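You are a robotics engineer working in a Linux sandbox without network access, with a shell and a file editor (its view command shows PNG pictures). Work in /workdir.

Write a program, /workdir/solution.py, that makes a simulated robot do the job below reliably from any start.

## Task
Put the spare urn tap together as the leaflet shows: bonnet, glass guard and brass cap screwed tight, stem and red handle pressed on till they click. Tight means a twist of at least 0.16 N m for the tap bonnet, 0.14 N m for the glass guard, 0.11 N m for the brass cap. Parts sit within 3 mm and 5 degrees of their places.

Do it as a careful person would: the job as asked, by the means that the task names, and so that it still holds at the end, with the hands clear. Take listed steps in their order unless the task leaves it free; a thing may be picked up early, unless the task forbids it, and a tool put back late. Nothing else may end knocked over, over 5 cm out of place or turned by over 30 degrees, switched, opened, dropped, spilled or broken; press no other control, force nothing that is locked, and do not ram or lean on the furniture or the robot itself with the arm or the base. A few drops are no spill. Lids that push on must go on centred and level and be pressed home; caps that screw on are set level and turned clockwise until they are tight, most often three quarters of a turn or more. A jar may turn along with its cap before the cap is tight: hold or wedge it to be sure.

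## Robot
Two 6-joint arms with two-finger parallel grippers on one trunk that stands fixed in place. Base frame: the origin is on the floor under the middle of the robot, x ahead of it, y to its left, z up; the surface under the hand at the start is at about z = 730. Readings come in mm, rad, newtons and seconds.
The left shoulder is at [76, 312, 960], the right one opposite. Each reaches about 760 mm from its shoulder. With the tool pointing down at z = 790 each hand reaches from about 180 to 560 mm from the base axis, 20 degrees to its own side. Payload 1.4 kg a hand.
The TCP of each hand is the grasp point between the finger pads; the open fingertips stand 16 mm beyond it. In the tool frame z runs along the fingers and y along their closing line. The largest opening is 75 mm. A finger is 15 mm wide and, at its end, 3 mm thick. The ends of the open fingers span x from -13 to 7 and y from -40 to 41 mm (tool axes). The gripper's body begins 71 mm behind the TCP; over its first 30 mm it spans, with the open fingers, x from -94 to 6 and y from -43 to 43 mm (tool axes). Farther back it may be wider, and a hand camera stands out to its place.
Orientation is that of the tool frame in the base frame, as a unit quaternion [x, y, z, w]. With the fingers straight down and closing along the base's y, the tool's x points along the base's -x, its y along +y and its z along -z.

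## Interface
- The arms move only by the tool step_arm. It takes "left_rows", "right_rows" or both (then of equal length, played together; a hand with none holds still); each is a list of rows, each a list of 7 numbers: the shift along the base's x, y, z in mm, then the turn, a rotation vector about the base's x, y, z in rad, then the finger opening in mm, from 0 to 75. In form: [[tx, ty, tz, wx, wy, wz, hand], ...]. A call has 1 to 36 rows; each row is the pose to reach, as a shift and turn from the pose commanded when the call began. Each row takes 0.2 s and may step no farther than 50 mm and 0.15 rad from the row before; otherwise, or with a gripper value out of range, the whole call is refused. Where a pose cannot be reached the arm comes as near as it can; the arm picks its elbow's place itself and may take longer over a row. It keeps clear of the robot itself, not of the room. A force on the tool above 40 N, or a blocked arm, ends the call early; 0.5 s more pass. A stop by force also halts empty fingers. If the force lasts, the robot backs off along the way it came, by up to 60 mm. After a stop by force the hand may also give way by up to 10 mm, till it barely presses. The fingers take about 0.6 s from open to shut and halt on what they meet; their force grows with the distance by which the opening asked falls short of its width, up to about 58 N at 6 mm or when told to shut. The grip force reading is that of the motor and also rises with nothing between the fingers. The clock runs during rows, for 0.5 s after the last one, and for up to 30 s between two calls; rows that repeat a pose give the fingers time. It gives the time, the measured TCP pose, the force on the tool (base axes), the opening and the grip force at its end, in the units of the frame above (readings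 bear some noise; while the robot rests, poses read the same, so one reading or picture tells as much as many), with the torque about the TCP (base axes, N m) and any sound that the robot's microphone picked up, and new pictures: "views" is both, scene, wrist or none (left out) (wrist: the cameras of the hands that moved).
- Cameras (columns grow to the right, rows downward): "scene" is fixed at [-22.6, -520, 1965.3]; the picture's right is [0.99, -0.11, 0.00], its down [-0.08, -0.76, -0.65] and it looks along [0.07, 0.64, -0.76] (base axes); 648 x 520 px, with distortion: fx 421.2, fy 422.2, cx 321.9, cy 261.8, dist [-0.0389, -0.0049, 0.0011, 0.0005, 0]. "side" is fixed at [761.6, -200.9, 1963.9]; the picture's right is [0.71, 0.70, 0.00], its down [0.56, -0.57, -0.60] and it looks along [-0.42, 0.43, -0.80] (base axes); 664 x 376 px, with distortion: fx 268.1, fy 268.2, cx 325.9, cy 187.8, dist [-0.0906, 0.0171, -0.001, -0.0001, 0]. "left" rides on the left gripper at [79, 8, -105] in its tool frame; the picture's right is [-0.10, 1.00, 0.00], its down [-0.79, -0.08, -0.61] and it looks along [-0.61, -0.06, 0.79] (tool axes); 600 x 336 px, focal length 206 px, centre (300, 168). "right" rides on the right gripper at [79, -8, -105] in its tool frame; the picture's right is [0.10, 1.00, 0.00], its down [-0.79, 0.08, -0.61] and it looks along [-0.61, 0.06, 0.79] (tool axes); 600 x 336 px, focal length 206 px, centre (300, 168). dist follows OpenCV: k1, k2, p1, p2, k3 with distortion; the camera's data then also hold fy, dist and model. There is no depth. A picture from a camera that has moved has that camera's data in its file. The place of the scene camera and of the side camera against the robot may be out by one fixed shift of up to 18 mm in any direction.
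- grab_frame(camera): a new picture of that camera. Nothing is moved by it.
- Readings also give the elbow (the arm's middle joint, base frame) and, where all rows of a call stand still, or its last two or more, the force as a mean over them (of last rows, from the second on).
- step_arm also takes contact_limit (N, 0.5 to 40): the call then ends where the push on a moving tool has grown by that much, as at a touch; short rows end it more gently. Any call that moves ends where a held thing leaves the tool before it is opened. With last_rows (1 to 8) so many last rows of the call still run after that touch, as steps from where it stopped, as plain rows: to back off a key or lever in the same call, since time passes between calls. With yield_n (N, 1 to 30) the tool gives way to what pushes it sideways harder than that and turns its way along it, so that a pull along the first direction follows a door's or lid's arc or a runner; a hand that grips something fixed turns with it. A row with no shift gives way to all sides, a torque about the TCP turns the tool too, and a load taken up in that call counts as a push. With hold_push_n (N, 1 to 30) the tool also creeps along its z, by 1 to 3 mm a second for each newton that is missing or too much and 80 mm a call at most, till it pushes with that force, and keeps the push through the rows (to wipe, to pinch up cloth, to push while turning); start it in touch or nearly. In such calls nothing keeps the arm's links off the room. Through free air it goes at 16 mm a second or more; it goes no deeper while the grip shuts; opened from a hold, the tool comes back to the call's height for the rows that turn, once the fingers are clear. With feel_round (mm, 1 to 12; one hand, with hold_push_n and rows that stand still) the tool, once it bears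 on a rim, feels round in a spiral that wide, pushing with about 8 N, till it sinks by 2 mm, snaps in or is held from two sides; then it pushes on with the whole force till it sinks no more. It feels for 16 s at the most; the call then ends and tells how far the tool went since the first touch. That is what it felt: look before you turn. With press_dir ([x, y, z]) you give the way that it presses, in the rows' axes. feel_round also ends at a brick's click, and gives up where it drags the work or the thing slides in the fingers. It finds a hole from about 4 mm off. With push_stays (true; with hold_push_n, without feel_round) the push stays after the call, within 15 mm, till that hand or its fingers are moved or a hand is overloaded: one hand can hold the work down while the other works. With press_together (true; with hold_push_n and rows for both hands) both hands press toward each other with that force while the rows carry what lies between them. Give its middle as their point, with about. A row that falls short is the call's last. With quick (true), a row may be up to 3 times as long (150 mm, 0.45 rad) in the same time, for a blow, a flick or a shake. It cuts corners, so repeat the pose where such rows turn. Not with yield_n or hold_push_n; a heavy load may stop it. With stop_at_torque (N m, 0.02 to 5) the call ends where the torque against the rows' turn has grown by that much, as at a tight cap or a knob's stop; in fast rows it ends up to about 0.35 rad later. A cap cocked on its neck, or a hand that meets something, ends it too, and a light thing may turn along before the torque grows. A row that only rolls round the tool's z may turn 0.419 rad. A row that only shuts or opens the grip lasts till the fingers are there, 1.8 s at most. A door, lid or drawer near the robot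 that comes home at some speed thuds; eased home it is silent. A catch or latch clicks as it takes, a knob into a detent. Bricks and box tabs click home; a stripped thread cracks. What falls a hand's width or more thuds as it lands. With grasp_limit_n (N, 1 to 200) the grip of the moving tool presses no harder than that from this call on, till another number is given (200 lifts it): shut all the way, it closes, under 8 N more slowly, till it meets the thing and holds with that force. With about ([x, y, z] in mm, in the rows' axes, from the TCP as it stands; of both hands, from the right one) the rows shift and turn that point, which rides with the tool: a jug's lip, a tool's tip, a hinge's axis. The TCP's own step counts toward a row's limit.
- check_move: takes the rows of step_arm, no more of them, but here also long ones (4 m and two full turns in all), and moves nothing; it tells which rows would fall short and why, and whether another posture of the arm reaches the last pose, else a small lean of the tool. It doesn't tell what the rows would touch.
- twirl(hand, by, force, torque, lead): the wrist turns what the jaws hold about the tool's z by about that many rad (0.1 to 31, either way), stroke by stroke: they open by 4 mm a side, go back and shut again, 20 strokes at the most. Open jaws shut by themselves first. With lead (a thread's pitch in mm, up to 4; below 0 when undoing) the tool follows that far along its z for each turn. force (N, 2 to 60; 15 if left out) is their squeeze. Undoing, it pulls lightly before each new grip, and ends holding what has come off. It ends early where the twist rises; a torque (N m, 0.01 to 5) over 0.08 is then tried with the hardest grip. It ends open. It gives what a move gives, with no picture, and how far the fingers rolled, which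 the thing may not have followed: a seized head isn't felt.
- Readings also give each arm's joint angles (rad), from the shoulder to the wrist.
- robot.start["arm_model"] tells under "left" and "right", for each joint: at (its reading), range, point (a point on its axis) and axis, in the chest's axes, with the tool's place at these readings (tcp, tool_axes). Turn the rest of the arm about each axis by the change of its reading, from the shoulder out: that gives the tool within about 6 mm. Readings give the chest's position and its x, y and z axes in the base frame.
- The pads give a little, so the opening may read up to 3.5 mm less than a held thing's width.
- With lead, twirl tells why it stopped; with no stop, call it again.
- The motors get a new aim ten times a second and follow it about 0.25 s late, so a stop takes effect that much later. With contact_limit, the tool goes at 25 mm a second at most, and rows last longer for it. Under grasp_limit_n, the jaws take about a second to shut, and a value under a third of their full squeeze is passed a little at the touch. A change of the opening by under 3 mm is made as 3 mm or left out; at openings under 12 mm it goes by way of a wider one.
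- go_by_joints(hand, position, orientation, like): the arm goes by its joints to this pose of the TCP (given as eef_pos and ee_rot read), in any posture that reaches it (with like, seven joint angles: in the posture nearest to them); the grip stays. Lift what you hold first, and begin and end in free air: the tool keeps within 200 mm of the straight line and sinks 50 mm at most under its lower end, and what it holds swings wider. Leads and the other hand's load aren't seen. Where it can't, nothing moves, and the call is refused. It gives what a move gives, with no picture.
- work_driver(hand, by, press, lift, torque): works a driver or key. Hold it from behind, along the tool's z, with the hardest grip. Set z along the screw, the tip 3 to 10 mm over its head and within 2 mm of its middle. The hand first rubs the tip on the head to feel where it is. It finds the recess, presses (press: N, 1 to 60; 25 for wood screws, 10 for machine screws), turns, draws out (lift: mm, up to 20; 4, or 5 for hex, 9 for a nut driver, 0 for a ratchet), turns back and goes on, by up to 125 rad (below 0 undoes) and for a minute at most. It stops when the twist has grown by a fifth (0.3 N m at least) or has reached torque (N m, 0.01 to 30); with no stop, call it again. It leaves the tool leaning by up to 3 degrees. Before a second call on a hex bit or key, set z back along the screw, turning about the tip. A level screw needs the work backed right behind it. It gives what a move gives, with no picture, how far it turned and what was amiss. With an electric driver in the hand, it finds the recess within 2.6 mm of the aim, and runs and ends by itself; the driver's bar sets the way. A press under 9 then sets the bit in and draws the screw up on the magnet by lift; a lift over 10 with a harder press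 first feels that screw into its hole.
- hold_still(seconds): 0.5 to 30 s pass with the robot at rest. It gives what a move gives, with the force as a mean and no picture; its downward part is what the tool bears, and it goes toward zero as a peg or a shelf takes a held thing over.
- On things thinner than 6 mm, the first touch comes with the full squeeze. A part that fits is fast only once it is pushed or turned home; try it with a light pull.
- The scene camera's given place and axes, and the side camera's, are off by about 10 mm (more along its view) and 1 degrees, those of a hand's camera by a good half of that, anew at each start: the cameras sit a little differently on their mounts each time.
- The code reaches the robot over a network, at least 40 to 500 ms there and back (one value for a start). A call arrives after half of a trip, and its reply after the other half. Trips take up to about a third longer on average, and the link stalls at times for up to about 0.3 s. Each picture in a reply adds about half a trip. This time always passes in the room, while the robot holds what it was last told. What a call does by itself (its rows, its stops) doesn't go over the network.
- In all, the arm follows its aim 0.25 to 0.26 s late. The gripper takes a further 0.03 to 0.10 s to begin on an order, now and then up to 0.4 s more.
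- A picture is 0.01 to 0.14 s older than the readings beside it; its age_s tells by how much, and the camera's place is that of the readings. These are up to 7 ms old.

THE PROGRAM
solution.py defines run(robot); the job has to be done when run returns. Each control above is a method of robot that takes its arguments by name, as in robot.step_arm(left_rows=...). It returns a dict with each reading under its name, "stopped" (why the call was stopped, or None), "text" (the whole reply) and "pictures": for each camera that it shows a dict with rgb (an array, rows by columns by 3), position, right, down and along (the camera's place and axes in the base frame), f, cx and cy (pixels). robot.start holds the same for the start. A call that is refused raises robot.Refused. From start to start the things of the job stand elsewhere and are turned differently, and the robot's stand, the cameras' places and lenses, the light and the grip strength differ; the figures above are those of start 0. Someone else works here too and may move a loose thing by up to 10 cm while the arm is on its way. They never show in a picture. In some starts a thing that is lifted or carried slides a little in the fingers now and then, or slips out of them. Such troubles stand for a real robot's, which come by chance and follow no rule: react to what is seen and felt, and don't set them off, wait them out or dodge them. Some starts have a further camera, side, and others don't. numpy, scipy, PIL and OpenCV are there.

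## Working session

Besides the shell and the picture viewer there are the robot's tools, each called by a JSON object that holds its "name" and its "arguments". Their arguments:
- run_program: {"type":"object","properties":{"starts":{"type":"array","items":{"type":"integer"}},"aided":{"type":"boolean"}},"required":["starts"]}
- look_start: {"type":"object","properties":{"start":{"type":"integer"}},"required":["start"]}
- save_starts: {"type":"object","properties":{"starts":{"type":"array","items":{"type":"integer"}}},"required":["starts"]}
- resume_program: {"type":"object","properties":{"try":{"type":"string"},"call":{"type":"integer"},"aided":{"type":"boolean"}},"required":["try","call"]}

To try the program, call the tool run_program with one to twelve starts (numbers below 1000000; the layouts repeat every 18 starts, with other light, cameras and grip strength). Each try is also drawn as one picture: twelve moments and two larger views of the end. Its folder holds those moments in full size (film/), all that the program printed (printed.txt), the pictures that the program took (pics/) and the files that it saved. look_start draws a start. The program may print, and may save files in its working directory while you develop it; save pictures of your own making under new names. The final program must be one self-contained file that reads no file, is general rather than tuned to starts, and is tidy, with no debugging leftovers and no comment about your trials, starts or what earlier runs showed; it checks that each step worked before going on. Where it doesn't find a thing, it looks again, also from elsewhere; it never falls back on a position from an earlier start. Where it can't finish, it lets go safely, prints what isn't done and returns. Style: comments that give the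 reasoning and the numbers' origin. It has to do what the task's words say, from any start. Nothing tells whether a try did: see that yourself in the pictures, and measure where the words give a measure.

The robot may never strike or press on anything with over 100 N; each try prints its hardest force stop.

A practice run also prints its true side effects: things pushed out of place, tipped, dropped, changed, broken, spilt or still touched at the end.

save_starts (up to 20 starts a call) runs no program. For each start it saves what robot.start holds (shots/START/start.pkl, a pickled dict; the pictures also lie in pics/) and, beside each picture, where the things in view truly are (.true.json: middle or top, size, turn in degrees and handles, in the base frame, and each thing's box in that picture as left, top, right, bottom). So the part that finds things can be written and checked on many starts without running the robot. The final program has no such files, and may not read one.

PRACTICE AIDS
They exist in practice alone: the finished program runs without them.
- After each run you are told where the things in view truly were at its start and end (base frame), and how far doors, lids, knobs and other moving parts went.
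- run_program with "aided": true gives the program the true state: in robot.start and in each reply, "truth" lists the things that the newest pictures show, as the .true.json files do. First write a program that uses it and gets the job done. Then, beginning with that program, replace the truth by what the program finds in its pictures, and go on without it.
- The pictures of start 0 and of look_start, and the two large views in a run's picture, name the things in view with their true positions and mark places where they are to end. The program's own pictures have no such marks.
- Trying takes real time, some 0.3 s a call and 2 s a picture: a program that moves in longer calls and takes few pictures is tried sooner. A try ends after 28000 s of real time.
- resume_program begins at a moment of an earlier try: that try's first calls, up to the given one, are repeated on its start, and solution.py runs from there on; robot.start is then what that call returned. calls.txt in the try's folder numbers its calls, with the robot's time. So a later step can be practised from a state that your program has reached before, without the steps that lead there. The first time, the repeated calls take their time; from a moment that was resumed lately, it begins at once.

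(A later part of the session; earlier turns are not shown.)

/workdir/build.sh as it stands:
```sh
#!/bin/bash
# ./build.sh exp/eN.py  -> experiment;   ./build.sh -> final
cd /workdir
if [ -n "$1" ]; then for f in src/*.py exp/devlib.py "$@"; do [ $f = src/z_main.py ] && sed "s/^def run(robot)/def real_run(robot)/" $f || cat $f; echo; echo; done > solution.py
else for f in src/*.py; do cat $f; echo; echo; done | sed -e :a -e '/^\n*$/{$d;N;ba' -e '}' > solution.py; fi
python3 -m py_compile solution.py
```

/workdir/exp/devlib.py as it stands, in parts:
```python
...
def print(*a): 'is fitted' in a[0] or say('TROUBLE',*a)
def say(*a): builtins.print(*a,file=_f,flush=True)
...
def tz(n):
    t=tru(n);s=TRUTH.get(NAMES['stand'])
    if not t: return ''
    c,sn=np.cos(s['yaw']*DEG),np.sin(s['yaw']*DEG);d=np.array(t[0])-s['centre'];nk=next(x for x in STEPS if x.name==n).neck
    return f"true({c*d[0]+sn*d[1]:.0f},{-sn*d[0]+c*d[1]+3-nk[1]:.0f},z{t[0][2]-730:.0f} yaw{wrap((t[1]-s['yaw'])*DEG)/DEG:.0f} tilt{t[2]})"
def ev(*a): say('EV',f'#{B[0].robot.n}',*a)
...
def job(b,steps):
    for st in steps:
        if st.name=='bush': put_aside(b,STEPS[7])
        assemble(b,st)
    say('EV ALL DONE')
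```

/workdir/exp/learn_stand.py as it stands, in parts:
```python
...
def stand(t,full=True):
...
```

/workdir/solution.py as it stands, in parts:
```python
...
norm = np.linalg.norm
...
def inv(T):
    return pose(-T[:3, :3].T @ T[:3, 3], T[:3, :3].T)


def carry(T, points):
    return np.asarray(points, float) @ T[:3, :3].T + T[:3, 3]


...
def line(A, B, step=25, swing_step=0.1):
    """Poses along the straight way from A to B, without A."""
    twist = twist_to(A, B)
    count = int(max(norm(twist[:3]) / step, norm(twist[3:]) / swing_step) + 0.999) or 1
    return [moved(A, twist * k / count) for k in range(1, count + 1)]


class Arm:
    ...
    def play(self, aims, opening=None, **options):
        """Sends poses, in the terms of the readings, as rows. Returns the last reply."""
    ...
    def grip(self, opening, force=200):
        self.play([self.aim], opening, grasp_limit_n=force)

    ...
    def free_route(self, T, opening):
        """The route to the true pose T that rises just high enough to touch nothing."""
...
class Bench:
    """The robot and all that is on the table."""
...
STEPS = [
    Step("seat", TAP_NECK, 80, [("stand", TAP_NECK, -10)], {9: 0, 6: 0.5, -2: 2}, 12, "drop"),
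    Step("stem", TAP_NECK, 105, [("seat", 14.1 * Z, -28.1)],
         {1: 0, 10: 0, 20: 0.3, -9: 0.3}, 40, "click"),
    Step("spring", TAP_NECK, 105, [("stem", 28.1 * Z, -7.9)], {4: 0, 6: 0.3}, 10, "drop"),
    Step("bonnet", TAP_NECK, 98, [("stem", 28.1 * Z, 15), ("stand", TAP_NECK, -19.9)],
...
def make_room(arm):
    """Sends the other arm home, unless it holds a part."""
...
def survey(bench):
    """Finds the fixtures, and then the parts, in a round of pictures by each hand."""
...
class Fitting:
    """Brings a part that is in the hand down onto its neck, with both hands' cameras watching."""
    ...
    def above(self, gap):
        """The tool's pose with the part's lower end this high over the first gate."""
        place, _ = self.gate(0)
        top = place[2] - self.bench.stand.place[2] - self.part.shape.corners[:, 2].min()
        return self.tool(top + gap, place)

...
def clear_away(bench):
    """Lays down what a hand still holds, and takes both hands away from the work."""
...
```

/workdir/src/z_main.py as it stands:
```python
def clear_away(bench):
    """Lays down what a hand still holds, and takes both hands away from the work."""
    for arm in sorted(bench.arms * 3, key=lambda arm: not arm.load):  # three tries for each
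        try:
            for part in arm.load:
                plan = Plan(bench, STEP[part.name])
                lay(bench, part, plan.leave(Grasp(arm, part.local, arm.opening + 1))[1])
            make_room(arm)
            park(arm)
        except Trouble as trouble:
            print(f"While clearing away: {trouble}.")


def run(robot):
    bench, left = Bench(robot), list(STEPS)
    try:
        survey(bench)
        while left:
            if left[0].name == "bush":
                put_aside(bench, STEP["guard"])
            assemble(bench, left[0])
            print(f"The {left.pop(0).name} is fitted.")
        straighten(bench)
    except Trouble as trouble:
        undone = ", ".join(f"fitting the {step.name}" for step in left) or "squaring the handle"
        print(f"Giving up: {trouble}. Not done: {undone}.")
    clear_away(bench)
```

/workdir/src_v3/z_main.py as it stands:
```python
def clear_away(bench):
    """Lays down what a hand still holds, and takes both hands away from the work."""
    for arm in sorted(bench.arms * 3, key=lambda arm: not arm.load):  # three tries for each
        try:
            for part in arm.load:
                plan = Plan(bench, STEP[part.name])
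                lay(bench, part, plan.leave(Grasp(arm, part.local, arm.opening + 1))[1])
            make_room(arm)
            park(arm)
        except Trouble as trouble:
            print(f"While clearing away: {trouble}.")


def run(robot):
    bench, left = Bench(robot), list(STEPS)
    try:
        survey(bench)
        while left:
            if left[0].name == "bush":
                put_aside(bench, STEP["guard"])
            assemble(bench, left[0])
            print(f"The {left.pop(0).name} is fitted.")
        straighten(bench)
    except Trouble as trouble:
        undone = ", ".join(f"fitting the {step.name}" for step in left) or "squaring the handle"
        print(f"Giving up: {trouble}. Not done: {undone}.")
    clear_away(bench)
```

{"name": "run_program", "arguments": {"starts": [5409,7202,7203,7207,7208,7211]}}

```text
start 5409: the program ran to its end; ended at 2398 s after 1380 calls; force stops 0; side effects: none; picture: runs/041_start5409/film.png
truly, at the start (base frame, mm): tap service stand middle [609.0, 86.0, 776.0], turned 167.0 degrees; silicone seat middle [482.0, 300.0, 752.0], turned -112.0 degrees; tap spring middle [564.0, 359.0, 746.0], turned 28.0 degrees; rubber bush middle [546.0, -107.0, 745.0], turned 22.0 degrees; sight glass tube middle [523.0, -190.0, 783.0], turned -90.0 degrees; tap stem middle [626.0, 389.0, 745.0], turned 149.0 degrees; tap bonnet middle [565.0, 313.0, 758.0], turned -57.0 degrees; red tap handle middle [520.0, 263.0, 745.0], turned -45.0 degrees; glass guard middle [481.0, -134.0, 750.0], turned 76.0 degrees; brass cap middle [549.0, -60.0, 743.0], turned 112.0 degrees; first tap parts board middle [571.0, 319.0, 740.0], turned -80.0 degrees
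truly, at the end (base frame, mm): tap service stand middle [609.0, 86.0, 776.0], turned 167.0 degrees; sight glass tube middle [605.0, 70.0, 862.0], turned -67.0 degrees; tap bonnet middle [617.0, 123.0, 828.0], turned -70.0 degrees; red tap handle middle [617.0, 123.0, 877.0], turned 167.0 degrees; glass guard middle [605.0, 70.0, 860.0], turned 141.0 degrees; brass cap middle [605.0, 70.0, 906.0], turned 93.0 degrees; first tap parts board middle [572.0, 320.0, 740.0], turned -80.0 degrees; second tap parts board middle [566.0, -152.0, 744.0], turned -90.0 degrees
The seat is fitted.
The stem is fitted.
The spring is fitted.
The bonnet is fitted.
The handle is fitted.
Setback: the guard slipped out of the hand.
The bush is fitted.
The tube is fitted.
The guard is fitted.
The cap is fitted.

start 7202: the program ran to its end; ended at 1945 s after 1200 calls; force stops 0; side effects: none; picture: runs/041_start7202/film.png
truly, at the start (base frame, mm): tap service stand middle [511.0, -40.0, 776.0], turned -180.0 degrees; silicone seat middle [648.0, 185.0, 740.0], turned -92.0 degrees; tap spring middle [439.0, 235.0, 746.0], turned -30.0 degrees; rubber bush middle [586.0, -255.0, 745.0], turned 91.0 degrees; sight glass tube middle [473.0, -290.0, 783.0], turned -90.0 degrees; tap stem middle [623.0, 232.0, 741.0], turned -56.0 degrees; tap bonnet middle [545.0, 146.0, 758.0], turned 8.0 degrees; red tap handle middle [411.0, 126.0, 743.0], turned -122.0 degrees; glass guard middle [512.0, -340.0, 748.0], turned -77.0 degrees; brass cap middle [620.0, -181.0, 744.0], turned 165.0 degrees; first tap parts board middle [518.0, 200.0, 740.0], turned -90.0 degrees; second tap parts board middle [518.0, -250.0, 744.0], turned -90.0 degrees
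truly, at the end (base frame, mm): tap service stand middle [511.0, -40.0, 776.0], turned -180.0 degrees; silicone seat middle [511.0, -3.0, 810.0], turned 15.0 degrees; sight glass tube middle [510.0, -56.0, 862.0], turned -59.0 degrees; tap bonnet middle [511.0, -2.0, 828.0], turned -2.0 degrees; red tap handle middle [511.0, -3.0, 877.0], turned -179.0 degrees; glass guard middle [511.0, -56.0, 860.0], turned 122.0 degrees; brass cap middle [511.0, -56.0, 906.0], turned -172.0 degrees; second tap parts board middle [519.0, -251.0, 744.0], turned -89.0 degrees; first tap parts board middle [524.0, 200.0, 740.0], turned -89.0 degrees
The seat is fitted.
The stem is fitted.
The spring is fitted.
The bonnet is fitted.
The handle is fitted.
The bush is fitted.
The tube is fitted.
The guard is fitted.
The cap is fitted.

start 7203: the program ran to its end; ended at 2136 s after 1158 calls; force stops 0; side effects: none; picture: runs/041_start7203/film.png
truly, at the start (base frame, mm): tap service stand middle [511.0, 105.0, 776.0], turned 24.0 degrees; silicone seat middle [559.0, 245.0, 752.0], turned -73.0 degrees; tap spring middle [581.0, 342.0, 746.0], turned 141.0 degrees; rubber bush middle [523.0, -130.0, 745.0], turned -70.0 degrees; sight glass tube middle [523.0, -190.0, 783.0], turned -90.0 degrees; tap stem middle [532.0, 347.0, 745.0], turned -157.0 degrees; tap bonnet middle [661.0, 279.0, 758.0], turned 31.0 degrees; red tap handle middle [481.0, 352.0, 745.0], turned 123.0 degrees; glass guard middle [666.0, -88.0, 750.0], turned 154.0 degrees; brass cap middle [616.0, -196.0, 746.0], turned -145.0 degrees; first tap parts board middle [568.0, 300.0, 740.0], turned -90.0 degrees
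truly, at the end (base frame, mm): tap service stand middle [511.0, 105.0, 776.0], turned 24.0 degrees; silicone seat middle [526.0, 70.0, 810.0], turned -99.0 degrees; sight glass tube middle [504.0, 119.0, 862.0], turned -59.0 degrees; tap bonnet middle [526.0, 70.0, 828.0], turned -13.0 degrees; red tap handle middle [526.0, 70.0, 877.0], turned 24.0 degrees; glass guard middle [504.0, 119.0, 860.0], turned 166.0 degrees; brass cap middle [504.0, 119.0, 906.0], turned -94.0 degrees; first tap parts board middle [569.0, 303.0, 740.0], turned -91.0 degrees; second tap parts board middle [568.0, -151.0, 744.0], turned -90.0 degrees
The seat is fitted.
The stem is fitted.
The spring is fitted.
The bonnet is fitted.
The handle is fitted.
The bush is fitted.
The tube is fitted.
The guard is fitted.
Setback: the cap slipped out of the hand.
The cap is fitted.

start 7207: the program ran to its end; ended at 1984 s after 1203 calls; force stops 0; side effects: none; picture: runs/041_start7207/film.png
truly, at the start (base frame, mm): tap service stand middle [553.0, 37.0, 776.0], turned 54.0 degrees; silicone seat middle [561.0, 148.0, 741.0], turned 177.0 degrees; tap spring middle [509.0, 292.0, 746.0], turned -76.0 degrees; rubber bush middle [463.0, -194.0, 745.0], turned 134.0 degrees; sight glass tube middle [473.0, -240.0, 783.0], turned -90.0 degrees; tap stem middle [555.0, 293.0, 745.0], turned 150.0 degrees; tap bonnet middle [403.0, 190.0, 754.0], turned -145.0 degrees; red tap handle middle [487.0, 336.0, 743.0], turned -169.0 degrees; glass guard middle [535.0, -145.0, 750.0], turned -153.0 degrees; brass cap middle [593.0, -184.0, 746.0], turned -77.0 degrees; second tap parts board middle [518.0, -200.0, 744.0], turned -90.0 degrees; first tap parts board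 middle [518.0, 250.0, 740.0], turned -90.0 degrees
truly, at the end (base frame, mm): tap service stand middle [553.0, 37.0, 776.0], turned 54.0 degrees; silicone seat middle [584.0, 15.0, 810.0], turned -63.0 degrees; sight glass tube middle [541.0, 47.0, 862.0], turned -67.0 degrees; tap bonnet middle [584.0, 14.0, 828.0], turned 168.0 degrees; red tap handle middle [584.0, 15.0, 877.0], turned 54.0 degrees; glass guard middle [540.0, 46.0, 860.0], turned 147.0 degrees; brass cap middle [540.0, 46.0, 906.0], turned -42.0 degrees; first tap parts board middle [518.0, 249.0, 740.0], turned -90.0 degrees; second tap parts board middle [518.0, -200.0, 744.0], turned -90.0 degrees
Setback: the seat is not where it was.
The seat is fitted.
The stem is fitted.
The spring is fitted.
The bonnet is fitted.
The handle is fitted.
The bush is fitted.
The tube is fitted.
The guard is fitted.
The cap is fitted.

start 7208: the program ran to its end; ended at 1871 s after 1195 calls; force stops 0; side effects: none; picture: runs/041_start7208/film.png
truly, at the start (base frame, mm): tap service stand middle [516.0, 39.0, 776.0], turned -2.0 degrees; silicone seat middle [491.0, 360.0, 741.0], turned -179.0 degrees; rubber bush middle [473.0, -137.0, 745.0], turned 77.0 degrees; sight glass tube middle [473.0, -240.0, 783.0], turned -90.0 degrees; tap stem middle [411.0, 328.0, 737.0], turned -45.0 degrees; tap bonnet middle [577.0, 327.0, 758.0], turned 84.0 degrees; red tap handle middle [481.0, 256.0, 745.0], turned 38.0 degrees; glass guard middle [607.0, -267.0, 751.0], turned -42.0 degrees; brass cap middle [561.0, -191.0, 746.0], turned -78.0 degrees; first tap parts board middle [518.0, 250.0, 740.0], turned -90.0 degrees; second tap parts board middle [518.0, -200.0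, 744.0], turned -90.0 degrees
truly, at the end (base frame, mm): tap service stand middle [516.0, 39.0, 776.0], turned -2.0 degrees; sight glass tube middle [516.0, 55.0, 862.0], turned -73.0 degrees; tap bonnet middle [515.0, 1.0, 828.0], turned 51.0 degrees; red tap handle middle [515.0, 1.0, 877.0], turned 178.0 degrees; glass guard middle [517.0, 55.0, 860.0], turned 140.0 degrees; brass cap middle [517.0, 55.0, 906.0], turned -39.0 degrees; first tap parts board middle [519.0, 250.0, 740.0], turned -90.0 degrees; second tap parts board middle [518.0, -200.0, 744.0], turned -90.0 degrees
The seat is fitted.
The stem is fitted.
The spring is fitted.
The bonnet is fitted.
The handle is fitted.
The bush is fitted.
The tube is fitted.
The guard is fitted.
The cap is fitted.

start 7211: the program ran to its end; ended at 2152 s after 1438 calls; force stops 0; side effects: none; picture: runs/041_start7211/film.png
truly, at the start (base frame, mm): tap service stand middle [566.0, -42.0, 776.0], turned -32.0 degrees; silicone seat middle [591.0, 271.0, 752.0], turned -75.0 degrees; tap spring middle [493.0, 259.0, 746.0], turned -91.0 degrees; rubber bush middle [543.0, -316.0, 745.0], turned -84.0 degrees; sight glass tube middle [476.0, -297.0, 783.0], turned -85.0 degrees; tap stem middle [544.0, 237.0, 745.0], turned -67.0 degrees; tap bonnet middle [515.0, 127.0, 758.0], turned -104.0 degrees; red tap handle middle [585.0, 222.0, 745.0], turned 128.0 degrees; glass guard middle [610.0, -272.0, 752.0], turned 79.0 degrees; brass cap middle [544.0, -232.0, 746.0], turned -121.0 degrees; first tap parts board middle [512.0, 201.0, 740.0], turned -87.0 degrees; second tap parts board middle [517.0, -253.0, 744.0], turned -85.0 degrees
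truly, at the end (base frame, mm): tap service stand middle [564.0, -42.0, 776.0], turned -33.0 degrees; sight glass tube middle [573.0, -28.0, 862.0], turned -90.0 degrees; tap bonnet middle [543.0, -74.0, 828.0], turned -117.0 degrees; red tap handle middle [544.0, -74.0, 877.0], turned 147.0 degrees; glass guard middle [573.0, -29.0, 860.0], turned 161.0 degrees; brass cap middle [573.0, -29.0, 906.0], turned -94.0 degrees; second tap parts board middle [519.0, -253.0, 744.0], turned -85.0 degrees; first tap parts board middle [512.0, 201.0, 740.0], turned -87.0 degrees
The seat is fitted.
The stem is fitted.
The spring is fitted.
The bonnet is fitted.
The handle is fitted.
The bush is fitted.
The tube is fitted.
The guard is fitted.
The cap is fitted.
```

View /workdir/runs/041_start7211/film.png

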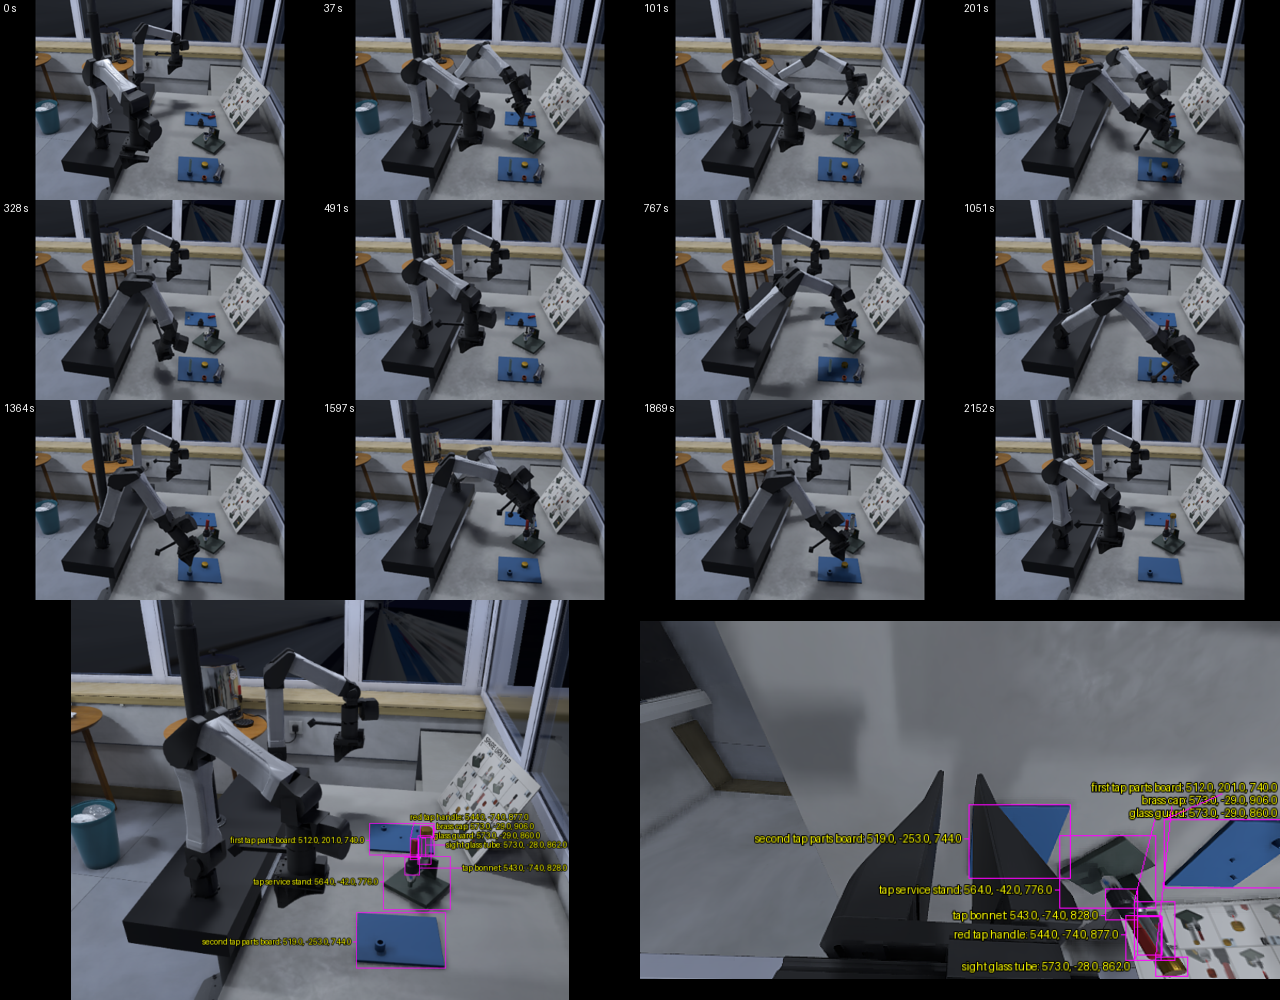

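{"name": "run_program", "arguments": {"starts": [7200,7204,7213,7214,7216,7217]}}

```text
start 7200: the program ran to its end; ended at 2040 s after 1222 calls; force stops 0; side effects: none; picture: runs/042_start7200/film.png
truly, at the start (base frame, mm): tap service stand middle [517.0, 15.0, 776.0], turned 4.0 degrees; silicone seat middle [557.0, 214.0, 752.0], turned 139.0 degrees; tap spring middle [608.0, 313.0, 746.0], turned 50.0 degrees; rubber bush middle [430.0, -136.0, 745.0], turned 41.0 degrees; sight glass tube middle [473.0, -240.0, 783.0], turned -90.0 degrees; tap stem middle [427.0, 319.0, 745.0], turned 25.0 degrees; tap bonnet middle [407.0, 168.0, 754.0], turned 125.0 degrees; red tap handle middle [570.0, 156.0, 741.0], turned -134.0 degrees; glass guard middle [557.0, -122.0, 750.0], turned -45.0 degrees; brass cap middle [516.0, -221.0, 746.0], turned 33.0 degrees; first tap parts board middle [518.0, 250.0, 740.0], turned -90.0 degrees; second tap parts board middle [518.0, -200.0, 744.0], turned -90.0 degrees
truly, at the end (base frame, mm): tap service stand middle [517.0, 15.0, 776.0], turned 4.0 degrees; rubber bush middle [516.0, 30.0, 821.0], turned 46.0 degrees; sight glass tube middle [516.0, 30.0, 862.0], turned -68.0 degrees; tap bonnet middle [519.0, -23.0, 828.0], turned 110.0 degrees; red tap handle middle [519.0, -23.0, 877.0], turned -176.0 degrees; glass guard middle [516.0, 30.0, 860.0], turned 81.0 degrees; brass cap middle [516.0, 30.0, 906.0], turned 69.0 degrees; first tap parts board middle [518.0, 250.0, 740.0], turned -90.0 degrees; second tap parts board middle [519.0, -202.0, 744.0], turned -90.0 degrees
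The seat is fitted.
The stem is fitted.
The spring is fitted.
The bonnet is fitted.
The handle is fitted.
The bush is fitted.
The tube is fitted.
The guard is fitted.
The cap is fitted.

start 7204: the program ran to its end; ended at 1947 s after 1245 calls; force stops 0; side effects: none; picture: runs/042_start7204/film.png
truly, at the start (base frame, mm): tap service stand middle [564.0, -69.0, 776.0], turned 175.0 degrees; silicone seat middle [404.0, 227.0, 741.0], turned 95.0 degrees; tap spring middle [579.0, 161.0, 746.0], turned 98.0 degrees; rubber bush middle [578.0, -299.0, 745.0], turned 34.0 degrees; sight glass tube middle [469.0, -341.0, 783.0], turned -90.0 degrees; tap stem middle [472.0, 291.0, 737.0], turned -41.0 degrees; tap bonnet middle [449.0, 168.0, 758.0], turned 69.0 degrees; red tap handle middle [522.0, 105.0, 745.0], turned 34.0 degrees; glass guard middle [608.0, -354.0, 750.0], turned -165.0 degrees; brass cap middle [448.0, -235.0, 746.0], turned -60.0 degrees; second tap parts board middle [514.0, -301.0, 744.0], turned -90.0 degrees; first tap parts board middle [527.0, 150.0, 740.0], turned -90.0 degrees
truly, at the end (base frame, mm): tap service stand middle [564.0, -69.0, 776.0], turned 175.0 degrees; silicone seat middle [567.0, -32.0, 810.0], turned -145.0 degrees; rubber bush middle [563.0, -85.0, 821.0], turned 68.0 degrees; sight glass tube middle [563.0, -85.0, 862.0], turned -55.0 degrees; tap bonnet middle [568.0, -31.0, 828.0], turned 28.0 degrees; red tap handle middle [567.0, -32.0, 877.0], turned 174.0 degrees; glass guard middle [563.0, -85.0, 860.0], turned 175.0 degrees; brass cap middle [563.0, -85.0, 906.0], turned 6.0 degrees; second tap parts board middle [514.0, -302.0, 744.0], turned -90.0 degrees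; first tap parts board middle [528.0, 150.0, 740.0], turned -90.0 degrees
The seat is fitted.
The stem is fitted.
The spring is fitted.
The bonnet is fitted.
The handle is fitted.
The bush is fitted.
The tube is fitted.
The guard is fitted.
The cap is fitted.

start 7213: the program ran to its end; ended at 1792 s after 1143 calls; force stops 0; side effects: none; picture: runs/042_start7213/film.png
truly, at the start (base frame, mm): tap service stand middle [479.0, 35.0, 776.0], turned -157.0 degrees; silicone seat middle [512.0, 179.0, 752.0], turned 92.0 degrees; rubber bush middle [518.0, -292.0, 740.0], turned -180.0 degrees; sight glass tube middle [473.0, -240.0, 783.0], turned -90.0 degrees; tap stem middle [486.0, 281.0, 745.0], turned -98.0 degrees; tap bonnet middle [629.0, 242.0, 755.0], turned -139.0 degrees; red tap handle middle [550.0, 246.0, 745.0], turned -49.0 degrees; glass guard middle [599.0, -396.0, 744.0], turned -78.0 degrees; brass cap middle [579.0, -160.0, 746.0], turned 83.0 degrees; second tap parts board middle [518.0, -200.0, 744.0], turned -90.0 degrees; first tap parts board middle [518.0, 250.0, 740.0], turned -90.0 degrees
truly, at the end (base frame, mm): tap service stand middle [479.0, 35.0, 776.0], turned -157.0 degrees; silicone seat middle [465.0, 71.0, 810.0], turned 78.0 degrees; rubber bush middle [485.0, 20.0, 821.0], turned 30.0 degrees; sight glass tube middle [485.0, 20.0, 862.0], turned -56.0 degrees; tap stem middle [465.0, 71.0, 835.0], turned -140.0 degrees; tap bonnet middle [464.0, 70.0, 828.0], turned -168.0 degrees; red tap handle middle [465.0, 71.0, 877.0], turned 23.0 degrees; glass guard middle [485.0, 21.0, 860.0], turned -66.0 degrees; brass cap middle [485.0, 21.0, 906.0], turned 117.0 degrees; first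 tap parts board middle [518.0, 250.0, 740.0], turned -90.0 degrees; second tap parts board middle [518.0, -200.0, 744.0], turned -90.0 degrees
The seat is fitted.
The stem is fitted.
The spring is fitted.
The bonnet is fitted.
The handle is fitted.
The bush is fitted.
The tube is fitted.
The guard is fitted.
The cap is fitted.

start 7214: the program ran to its end; ended at 1869 s after 1204 calls; force stops 0; side effects: none; picture: runs/042_start7214/film.png
truly, at the start (base frame, mm): tap service stand middle [535.0, -2.0, 776.0], turned -146.0 degrees; silicone seat middle [464.0, 353.0, 740.0], turned -3.0 degrees; tap spring middle [488.0, 290.0, 746.0], turned -155.0 degrees; rubber bush middle [526.0, -210.0, 745.0], turned 88.0 degrees; sight glass tube middle [473.0, -240.0, 783.0], turned -90.0 degrees; tap stem middle [528.0, 312.0, 745.0], turned 64.0 degrees; tap bonnet middle [631.0, 309.0, 755.0], turned -102.0 degrees; red tap handle middle [525.0, 207.0, 745.0], turned -87.0 degrees; glass guard middle [520.0, -269.0, 750.0], turned -162.0 degrees; brass cap middle [410.0, -135.0, 744.0], turned 101.0 degrees; first tap parts board middle [518.0, 250.0, 740.0], turned -90.0 degrees
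truly, at the end (base frame, mm): tap service stand middle [535.0, -5.0, 776.0], turned -148.0 degrees; sight glass tube middle [543.0, -19.0, 862.0], turned -70.0 degrees; tap bonnet middle [514.0, 28.0, 828.0], turned -145.0 degrees; red tap handle middle [515.0, 27.0, 877.0], turned 32.0 degrees; glass guard middle [543.0, -18.0, 860.0], turned 165.0 degrees; brass cap middle [543.0, -18.0, 906.0], turned 120.0 degrees; first tap parts board middle [518.0, 249.0, 740.0], turned -90.0 degrees; second tap parts board middle [518.0, -200.0, 744.0], turned -90.0 degrees
The seat is fitted.
The stem is fitted.
The spring is fitted.
The bonnet is fitted.
The handle is fitted.
The bush is fitted.
The tube is fitted.
The guard is fitted.
The cap is fitted.

start 7216: the program ran to its end; ended at 2377 s after 1288 calls; force stops 0; side effects: none; picture: runs/042_start7216/film.png
truly, at the start (base frame, mm): tap service stand middle [514.0, 47.0, 776.0], turned -119.0 degrees; silicone seat middle [520.0, 179.0, 752.0], turned 172.0 degrees; tap spring middle [548.0, 263.0, 746.0], turned -58.0 degrees; rubber bush middle [487.0, -175.0, 745.0], turned 92.0 degrees; sight glass tube middle [473.0, -240.0, 783.0], turned -90.0 degrees; tap stem middle [436.0, 208.0, 745.0], turned -81.0 degrees; tap bonnet middle [603.0, 213.0, 758.0], turned 12.0 degrees; red tap handle middle [530.0, 299.0, 745.0], turned 127.0 degrees; glass guard middle [607.0, -195.0, 751.0], turned -94.0 degrees; brass cap middle [422.0, -280.0, 743.0], turned 34.0 degrees; first tap parts board middle [518.0, 250.0, 740.0], turned -90.0 degrees; second tap parts board middle [518.0, -200.0, 744.0], turned -90.0 degrees
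truly, at the end (base frame, mm): tap service stand middle [515.0, 47.0, 776.0], turned -119.0 degrees; silicone seat middle [481.0, 65.0, 810.0], turned 151.0 degrees; sight glass tube middle [528.0, 39.0, 862.0], turned -68.0 degrees; tap stem middle [481.0, 65.0, 835.0], turned 114.0 degrees; tap bonnet middle [481.0, 65.0, 828.0], turned -22.0 degrees; red tap handle middle [481.0, 65.0, 877.0], turned 62.0 degrees; glass guard middle [529.0, 39.0, 860.0], turned -137.0 degrees; brass cap middle [529.0, 39.0, 906.0], turned 151.0 degrees; first tap parts board middle [517.0, 251.0, 740.0], turned -90.0 degrees; second tap parts board middle [518.0, -200.0, 744.0], turned -90.0 degrees
The seat is fitted.
The stem is fitted.
Setback: the spring is not where it was.
The spring is fitted.
The bonnet is fitted.
The handle is fitted.
The bush is fitted.
The tube is fitted.
The guard is fitted.
The cap is fitted.

start 7217: the program ran to its end; ended at 2202 s after 1280 calls; force stops 0; side effects: none; picture: runs/042_start7217/film.png
truly, at the start (base frame, mm): tap service stand middle [540.0, -18.0, 776.0], turned -179.0 degrees; silicone seat middle [566.0, 146.0, 752.0], turned -139.0 degrees; tap spring middle [543.0, 238.0, 746.0], turned -96.0 degrees; rubber bush middle [503.0, -241.0, 745.0], turned 28.0 degrees; sight glass tube middle [523.0, -290.0, 783.0], turned -90.0 degrees; tap stem middle [641.0, 175.0, 745.0], turned -64.0 degrees; tap bonnet middle [476.0, 188.0, 758.0], turned -44.0 degrees; red tap handle middle [584.0, 285.0, 743.0], turned 118.0 degrees; glass guard middle [617.0, -413.0, 744.0], turned 112.0 degrees; brass cap middle [534.0, -176.0, 746.0], turned 79.0 degrees
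truly, at the end (base frame, mm): tap service stand middle [540.0, -18.0, 776.0], turned -179.0 degrees; silicone seat middle [539.0, 20.0, 810.0], turned -171.0 degrees; sight glass tube middle [540.0, -34.0, 862.0], turned -61.0 degrees; tap bonnet middle [539.0, 20.0, 828.0], turned -53.0 degrees; red tap handle middle [539.0, 20.0, 877.0], turned -179.0 degrees; glass guard middle [540.0, -34.0, 860.0], turned -156.0 degrees; brass cap middle [540.0, -34.0, 906.0], turned 88.0 degrees; second tap parts board middle [568.0, -250.0, 744.0], turned -90.0 degrees; first tap parts board middle [568.0, 201.0, 740.0], turned -90.0 degrees
The seat is fitted.
The stem is fitted.
The spring is fitted.
The bonnet is fitted.
The handle is fitted.
The bush is fitted.
The tube is fitted.
The guard is fitted.
The cap is fitted.
```

```bash
cd /workdir; grep -n -B1 -A1 "slipped" runs/*/out.txt | grep -v "sight\|^--" | cut -c1-250 | tail -60; cat exp/sum.sh exp/ev.sh
```

```text
runs/022_start15/out.txt-498-  #447 t599 step l (11, [-233.2, 69.8, -23.2, 0.2, 0.0, 0.5, 0.0])  p [296.7 295.3 765.6] F [-1.2  0.7  1.8] T [-0.05  0.06  0.03] op 0.0 6.3 stopped in row 11 (left hand): the held thing left the tool; the commanded pose
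runs/022_start15/out.txt:499:TROUBLE Setback: the handle slipped out of the hand.
runs/022_start15/out.txt-500-  #448 t601 step l (6, [10.6, 11.0, 25.4, 0.3, -0.2, 0.2, 0.0])  p [308.4 304.9 789.6] F [ 2.7 -0.4 -1.7] T [-0.05 -0.01  0.  ] op 0.0 6.8   lag [ 1.1 -1.4 -1.4 -0.2 -0.1 -0.3]
runs/023_start10/out.txt-705-  #621 t843 step r (29, [-247.2, 303.7, -13.7, -0.4, -0.6, 1.8, 0.0])  p [295.4  10.  774.4] F [-1.3 -1.8  1.7] T [0.   0.01 0.02] op 0.0 10.3 stopped in row 29 (right hand): the held thing left the tool; the commanded po
runs/023_start10/out.txt:706:TROUBLE Setback: the bush slipped out of the hand.
runs/023_start10/out.txt-707-  #622 t847 step r (15, [-22.8, -392.1, 152.3, -0.4, 0.6, -1.2, 0.0])  p [ 273.5 -380.9  925. ] F [-0.3  0.2 -0.5] T [ 0.02 -0.02  0.01] op 0.0 10.3   lag [ 0.9  1.2 -1.7  0.3 -0.1  0.2]
runs/023_start11/out.txt-260-  #245 t388 step l (12, [53.7, -326.0, 113.3, -0.0, -0.0, -0.4, 0.0])  p [556.9 132.5 828.2] F [ 2.6 -1.7  0.6] T [ 0.01  0.05 -0.03] op 0.0 0.1 stopped in row 6 (left hand): the held thing left the tool; the commanded po
runs/023_start11/out.txt:261:TROUBLE Setback: the spring slipped out of the hand.
runs/023_start11/out.txt-262-  #246 t391 step l (10, [1.4, -17.7, -29.8, 0.3, 0.3, -0.8, 0.0])  p [559.1 116.1 798.9] F [-3.4  1.   0.1] T [ 0.   -0.02  0.02] op 0.0 0.1   lag [ 0.8  1.3  0.5  0.1 -0.1  0.6]
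runs/023_start9/out.txt-692-  #613 t854 step r (14, [-182.9, 309.6, -14.0, 0.0, 0.0, 1.3, 0.0])  p [ 485.  -130.2  796.2] F [ 1.   0.6 -2.2] T [ 0.05 -0.06 -0.01] op 0.0 0.0 stopped in row 1 (right hand): the held thing left the tool; the commanded p
runs/023_start9/out.txt:693:TROUBLE Setback: the guard slipped out of the hand.
runs/023_start9/out.txt-694-  #614 t855 step r (4, [12.6, 12.7, 2.7, 0.1, 0.2, 0.1, 0.0])  p [ 498.2 -117.4  800.1] F [-4.2 -2.4  0.8] T [-0.01 -0.02 -0.01] op 0.0 0.1   lag [ 0.6  0.1  1.2  0.  -0.7 -0.4]
runs/026_start14/out.txt-649-  #579 t824 step l (5, [-1.9, 1.0, 35.5, 0.0, 0.0, 0.0, 0.0])  p [306.6 182.  785.3] F [-0.9  0.4  0.4] T [-0.03  0.06 -0.01] op 0.0 20.4 stopped in row 5 (left hand): the held thing left the tool; the commanded pose is n
runs/026_start14/out.txt:650:TROUBLE Setback: the handle slipped out of the hand.
runs/026_start14/out.txt-651-  #580 t828 step l (17, [-39.0, 9.5, 16.9, -0.4, -1.0, -1.6, 0.0])  p [266.6 191.1 802.4] F [ 2.1  0.  -1.4] T [-0.03  0.05 -0.01] op 0.0 20.5   lag [-1.  -0.4  0.2 -0.3  0.3  0.6]
#!/bin/bash
# sum.sh RUN : only the notable events
/workdir/exp/ev.sh $1 "^EV\|^TROUBLE\|Trouble:\|Error\|^real\|TRUTH moved" "descend True\|observer\|located\|pushing\|turning\|pressed\|screwed\|EV #[0-9]* take\|entered\|laid\|gauge -\?[0-2]\.\|gauge [4-6]\..*z1\(04\|36\|82\) \|gate107\|gate139\|gate186\|TRUTH moved [a-z ]* \[\([0-9]*\)\.0, [-0-9.]*, [89][0-9.]*\] \[[0-9.]*, [-0-9.]*, [89]" | awk '/^=====/{h=h" "substr($2,1,3);next}{if(h!=""){print "="h;h=""};print}' | cut -c1-110
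#!/bin/bash
# ev.sh RUNPREFIX [pattern] [exclude] : event lines of all starts of a run
for d in /workdir/runs/$1*; do echo "## $(basename $d)"; grep -a "${2:-^EV\|^TROUBLE\|Trouble:\|Error\|^real}" $d/out.txt | grep -av "${3:-XXX}" | sed 's/^EV //; s/  */ /g; s/\[ /[/g; s/\. / /g; s/\.\]/]/g; s/TROUBLE Setback:/!!/' | cut -c1-120 | uniq -c | sed 's/^ *1 //'; done
```

```bash
cd /workdir && cat > exp/drop.py <<'E'
# practice only: lets go of each part once on its way to its neck
DROPPED=set();RNG=np.random.default_rng()
_approach=Fitting.approach
def _ap(self):
    name,arm=self.step.name,self.arm
    if name not in DROPPED:
        DROPPED.add(name);d=RNG.choice([0,0,0,15,30,50,80])
        make_room(arm);aims=[arm.aim]+arm.free_route(self.above(20),arm.opening)
        aims=sum((line(*p,10,0.14) for p in zip(aims,aims[1:])),[])
        left=np.cumsum([0]+[norm(a[:3,3]-b[:3,3]) for a,b in zip(aims[::-1],aims[-2::-1])])[::-1]
        arm.play([a for a,l in zip(aims,left) if l>=d] or aims[:1])
        ev('DROP',name,'d',d,'at',carry(inv(self.bench.stand.T),self.part.place).round(0)-[*self.step.neck[:2],0])
        arm.grip(arm.opening+7);arm.play([arm.aim]*3)
        try: arm.grip(0,self.step.squeeze)
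        finally:
            self.bench.robot.grab_frame(camera='scene');self.bench.robot.grab_frame(camera=arm.side);ev('fell',tz(name))
    _approach(self)
Fitting.approach=_ap
def main(robot):
    b=Bench(robot);survey(b)
    for side in (STEPS[:5],STEPS[5:]):
        try: job(b,side)
        except Trouble as t: say('EV GAVE UP',t);builtins.print('gave up',t);clear_away(b)
    clear_away(b)
E
./build.sh exp/drop.py; python -c "
import solution"; rm -f out.txt
```

```text
(no output)
```

{"name": "run_program", "arguments": {"starts": [9000,9003,9007,9008,9013,9016], "aided": true}}

```text
start 9000: the program ran to its end; ended at 4372 s after 1882 calls; force stops 0; side effects: tap glass on the floor; picture: runs/043_start9000/film.png
truly, at the start (base frame, mm): tap service stand middle [517.0, 15.0, 776.0], turned 4.0 degrees; silicone seat middle [557.0, 214.0, 752.0], turned 139.0 degrees; tap spring middle [608.0, 313.0, 746.0], turned 50.0 degrees; rubber bush middle [430.0, -136.0, 745.0], turned 41.0 degrees; sight glass tube middle [473.0, -240.0, 783.0], turned -90.0 degrees; tap stem middle [427.0, 319.0, 745.0], turned 25.0 degrees; tap bonnet middle [407.0, 168.0, 754.0], turned 125.0 degrees; red tap handle middle [570.0, 156.0, 741.0], turned -134.0 degrees; glass guard middle [557.0, -122.0, 750.0], turned -45.0 degrees; brass cap middle [516.0, -221.0, 746.0], turned 33.0 degrees; first tap parts board middle [518.0, 250.0, 740.0], turned -90.0 degrees; second tap parts board middle [518.0, -200.0, 744.0], turned -90.0 degrees
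truly, at the end (base frame, mm): tap service stand middle [516.0, 15.0, 776.0], turned 4.0 degrees; silicone seat middle [519.0, -23.0, 810.0], turned 89.0 degrees; tap spring middle [607.0, 313.0, 746.0], turned 51.0 degrees; tap stem middle [646.0, 174.0, 737.0], turned 127.0 degrees; tap bonnet middle [411.0, 164.0, 754.0], turned 125.0 degrees; red tap handle middle [571.0, 156.0, 741.0], turned -134.0 degrees; glass guard middle [515.0, 31.0, 860.0], turned 11.0 degrees; brass cap middle [515.0, 31.0, 906.0], turned -38.0 degrees; first tap parts board middle [518.0, 249.0, 740.0], turned -89.0 degrees; second tap parts board middle [519.0, -203.0, 744.0], turned -91.0 degrees
gave up the stem is not in sight

start 9003: the program ran to its end; ended at 4083 s after 2185 calls; force stops 0; side effects: none; picture: runs/043_start9003/film.png
truly, at the start (base frame, mm): tap service stand middle [511.0, 105.0, 776.0], turned 24.0 degrees; silicone seat middle [559.0, 245.0, 752.0], turned -73.0 degrees; tap spring middle [581.0, 342.0, 746.0], turned 141.0 degrees; rubber bush middle [523.0, -130.0, 745.0], turned -70.0 degrees; sight glass tube middle [523.0, -190.0, 783.0], turned -90.0 degrees; tap stem middle [532.0, 347.0, 745.0], turned -157.0 degrees; tap bonnet middle [661.0, 279.0, 758.0], turned 31.0 degrees; red tap handle middle [481.0, 352.0, 745.0], turned 123.0 degrees; glass guard middle [666.0, -88.0, 750.0], turned 154.0 degrees; brass cap middle [616.0, -196.0, 746.0], turned -145.0 degrees; first tap parts board middle [568.0, 300.0, 740.0], turned -90.0 degrees
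truly, at the end (base frame, mm): tap service stand middle [511.0, 105.0, 776.0], turned 24.0 degrees; silicone seat middle [527.0, 146.0, 757.0], turned 134.0 degrees; tap spring middle [581.0, 343.0, 746.0], turned 141.0 degrees; rubber bush middle [504.0, 119.0, 825.0], turned -43.0 degrees; sight glass tube middle [647.0, 202.0, 736.0], turned -108.0 degrees; tap stem middle [533.0, 65.0, 820.0], turned -151.0 degrees; tap bonnet middle [661.0, 280.0, 758.0], turned 31.0 degrees; red tap handle middle [481.0, 354.0, 745.0], turned 123.0 degrees; glass guard middle [504.0, 119.0, 863.0], turned -100.0 degrees; brass cap middle [504.0, 119.0, 908.0], turned 46.0 degrees; first tap parts board middle [568.0, 301.0, 740.0], turned -90.0 degrees; second tap parts board middle [569.0, -150.0, 744.0], turned -90.0 degrees
gave up the stem is not in sight

start 9007: the program ran to its end; ended at 4778 s after 2055 calls; force stops 0; side effects: none; picture: runs/043_start9007/film.png
truly, at the start (base frame, mm): tap service stand middle [553.0, 37.0, 776.0], turned 54.0 degrees; silicone seat middle [561.0, 148.0, 741.0], turned 177.0 degrees; tap spring middle [509.0, 292.0, 746.0], turned -76.0 degrees; rubber bush middle [463.0, -194.0, 745.0], turned 134.0 degrees; sight glass tube middle [473.0, -240.0, 783.0], turned -90.0 degrees; tap stem middle [555.0, 293.0, 745.0], turned 150.0 degrees; tap bonnet middle [403.0, 190.0, 754.0], turned -145.0 degrees; red tap handle middle [487.0, 336.0, 743.0], turned -169.0 degrees; glass guard middle [535.0, -145.0, 750.0], turned -153.0 degrees; brass cap middle [593.0, -184.0, 746.0], turned -77.0 degrees; first tap parts board middle [518.0, 250.0, 740.0], turned -90.0 degrees; second tap parts board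 middle [518.0, -200.0, 744.0], turned -90.0 degrees
truly, at the end (base frame, mm): tap service stand middle [554.0, 36.0, 776.0], turned 54.0 degrees; silicone seat middle [584.0, 14.0, 810.0], turned -145.0 degrees; tap spring middle [618.0, 95.0, 737.0], turned -6.0 degrees; sight glass tube middle [528.0, 43.0, 862.0], turned -66.0 degrees; tap bonnet middle [584.0, 14.0, 828.0], turned -164.0 degrees; red tap handle middle [584.0, 14.0, 877.0], turned 54.0 degrees; glass guard middle [529.0, 42.0, 863.0], turned -97.0 degrees; brass cap middle [594.0, -184.0, 746.0], turned -78.0 degrees; first tap parts board middle [519.0, 249.0, 740.0], turned -90.0 degrees; second tap parts board middle [519.0, -200.0, 744.0], turned -90.0 degrees
gave up the guard is not in sight

start 9008: the program ran to its end; ended at 3226 s after 1082 calls; force stops 0; side effects: none; picture: runs/043_start9008/film.png
truly, at the start (base frame, mm): tap service stand middle [516.0, 39.0, 776.0], turned -2.0 degrees; silicone seat middle [491.0, 360.0, 741.0], turned -179.0 degrees; tap spring middle [427.0, 298.0, 746.0], turned 77.0 degrees; rubber bush middle [473.0, -137.0, 745.0], turned 77.0 degrees; sight glass tube middle [473.0, -240.0, 783.0], turned -90.0 degrees; tap stem middle [411.0, 328.0, 737.0], turned -45.0 degrees; tap bonnet middle [577.0, 327.0, 758.0], turned 84.0 degrees; red tap handle middle [481.0, 256.0, 745.0], turned 38.0 degrees; glass guard middle [607.0, -267.0, 751.0], turned -42.0 degrees; brass cap middle [561.0, -191.0, 746.0], turned -78.0 degrees; first tap parts board middle [518.0, 250.0, 740.0], turned -90.0 degrees; second tap parts board middle [518.0, -200.0, 744.0], turned -90.0 degrees
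truly, at the end (base frame, mm): tap service stand middle [516.0, 39.0, 776.0], turned -2.0 degrees; silicone seat middle [514.0, 1.0, 810.0], turned 111.0 degrees; tap spring middle [427.0, 298.0, 746.0], turned 77.0 degrees; rubber bush middle [561.0, 28.0, 756.0], turned 169.0 degrees; sight glass tube middle [474.0, -240.0, 783.0], turned -90.0 degrees; tap stem middle [533.0, 48.0, 753.0], turned 125.0 degrees; tap bonnet middle [587.0, 340.0, 755.0], turned 87.0 degrees; red tap handle middle [481.0, 256.0, 745.0], turned 38.0 degrees; glass guard middle [298.0, 173.0, 744.0], turned 142.0 degrees; brass cap middle [561.0, -190.0, 746.0], turned -78.0 degrees; first tap parts board middle [518.0, 250.0, 740.0], turned -90.0 degrees; second tap parts board middle [518.0, -199.0, 744.0], turned -90.0 degrees
gave up the stem is not in sight
gave up no hand can take the bush where it lies

start 9013: the program ran to its end; ended at 5058 s after 2473 calls; force stops 0; side effects: tap bush on the floor; picture: runs/043_start9013/film.png
truly, at the start (base frame, mm): tap service stand middle [479.0, 35.0, 776.0], turned -157.0 degrees; silicone seat middle [512.0, 179.0, 752.0], turned 92.0 degrees; tap spring middle [476.0, 340.0, 738.0], turned 171.0 degrees; rubber bush middle [518.0, -292.0, 740.0], turned -180.0 degrees; sight glass tube middle [473.0, -240.0, 783.0], turned -90.0 degrees; tap stem middle [486.0, 281.0, 745.0], turned -98.0 degrees; tap bonnet middle [629.0, 242.0, 755.0], turned -139.0 degrees; red tap handle middle [550.0, 246.0, 745.0], turned -49.0 degrees; glass guard middle [599.0, -396.0, 744.0], turned -78.0 degrees; brass cap middle [579.0, -160.0, 746.0], turned 83.0 degrees; first tap parts board middle [518.0, 250.0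, 740.0], turned -90.0 degrees; second tap parts board middle [518.0, -200.0, 744.0], turned -90.0 degrees
truly, at the end (base frame, mm): tap service stand middle [479.0, 35.0, 776.0], turned -157.0 degrees; silicone seat middle [465.0, 71.0, 810.0], turned 92.0 degrees; rubber bush middle [-475.0, -742.0, 10.0], turned 18.0 degrees; sight glass tube middle [513.0, -307.0, 741.0], turned 172.0 degrees; tap stem middle [465.0, 71.0, 835.0], turned -118.0 degrees; tap bonnet middle [569.0, 225.0, 754.0], turned -59.0 degrees; red tap handle middle [547.0, 243.0, 745.0], turned -52.0 degrees; glass guard middle [485.0, 21.0, 860.0], turned -63.0 degrees; brass cap middle [485.0, 21.0, 906.0], turned -135.0 degrees; first tap parts board middle [518.0, 250.0, 740.0], turned -90.0 degrees; second tap parts board middle [518.0, -200.0, 744.0], turned -90.0 degrees
gave up the spring is not in sight

start 9016: the program ran to its end; ended at 4908 s after 2397 calls; force stops 0; side effects: none; picture: runs/043_start9016/film.png
truly, at the start (base frame, mm): tap service stand middle [514.0, 47.0, 776.0], turned -119.0 degrees; silicone seat middle [520.0, 179.0, 752.0], turned 172.0 degrees; tap spring middle [548.0, 263.0, 746.0], turned -58.0 degrees; rubber bush middle [487.0, -175.0, 745.0], turned 92.0 degrees; sight glass tube middle [473.0, -240.0, 783.0], turned -90.0 degrees; tap stem middle [436.0, 208.0, 745.0], turned -81.0 degrees; tap bonnet middle [603.0, 213.0, 758.0], turned 12.0 degrees; red tap handle middle [530.0, 299.0, 745.0], turned 127.0 degrees; glass guard middle [607.0, -195.0, 751.0], turned -94.0 degrees; brass cap middle [422.0, -280.0, 743.0], turned 34.0 degrees; first tap parts board middle [518.0, 250.0, 740.0], turned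 -90.0 degrees
truly, at the end (base frame, mm): tap service stand middle [515.0, 47.0, 776.0], turned -119.0 degrees; silicone seat middle [481.0, 65.0, 810.0], turned -65.0 degrees; tap spring middle [482.0, 65.0, 835.0], turned -82.0 degrees; rubber bush middle [700.0, 125.0, 740.0], turned -140.0 degrees; sight glass tube middle [616.0, -73.0, 737.0], turned -144.0 degrees; tap stem middle [481.0, 65.0, 835.0], turned -149.0 degrees; tap bonnet middle [547.0, 147.0, 747.0], turned -148.0 degrees; red tap handle middle [530.0, 306.0, 745.0], turned 127.0 degrees; glass guard middle [529.0, 39.0, 860.0], turned -180.0 degrees; brass cap middle [529.0, 39.0, 906.0], turned -126.0 degrees; first tap parts board middle [517.0, 257.0, 740.0], turned -90.0 degrees; second tap parts board middle [519.0, -199.0, 744.0], turned -89.0 degrees
gave up the bonnet is not in sight
```

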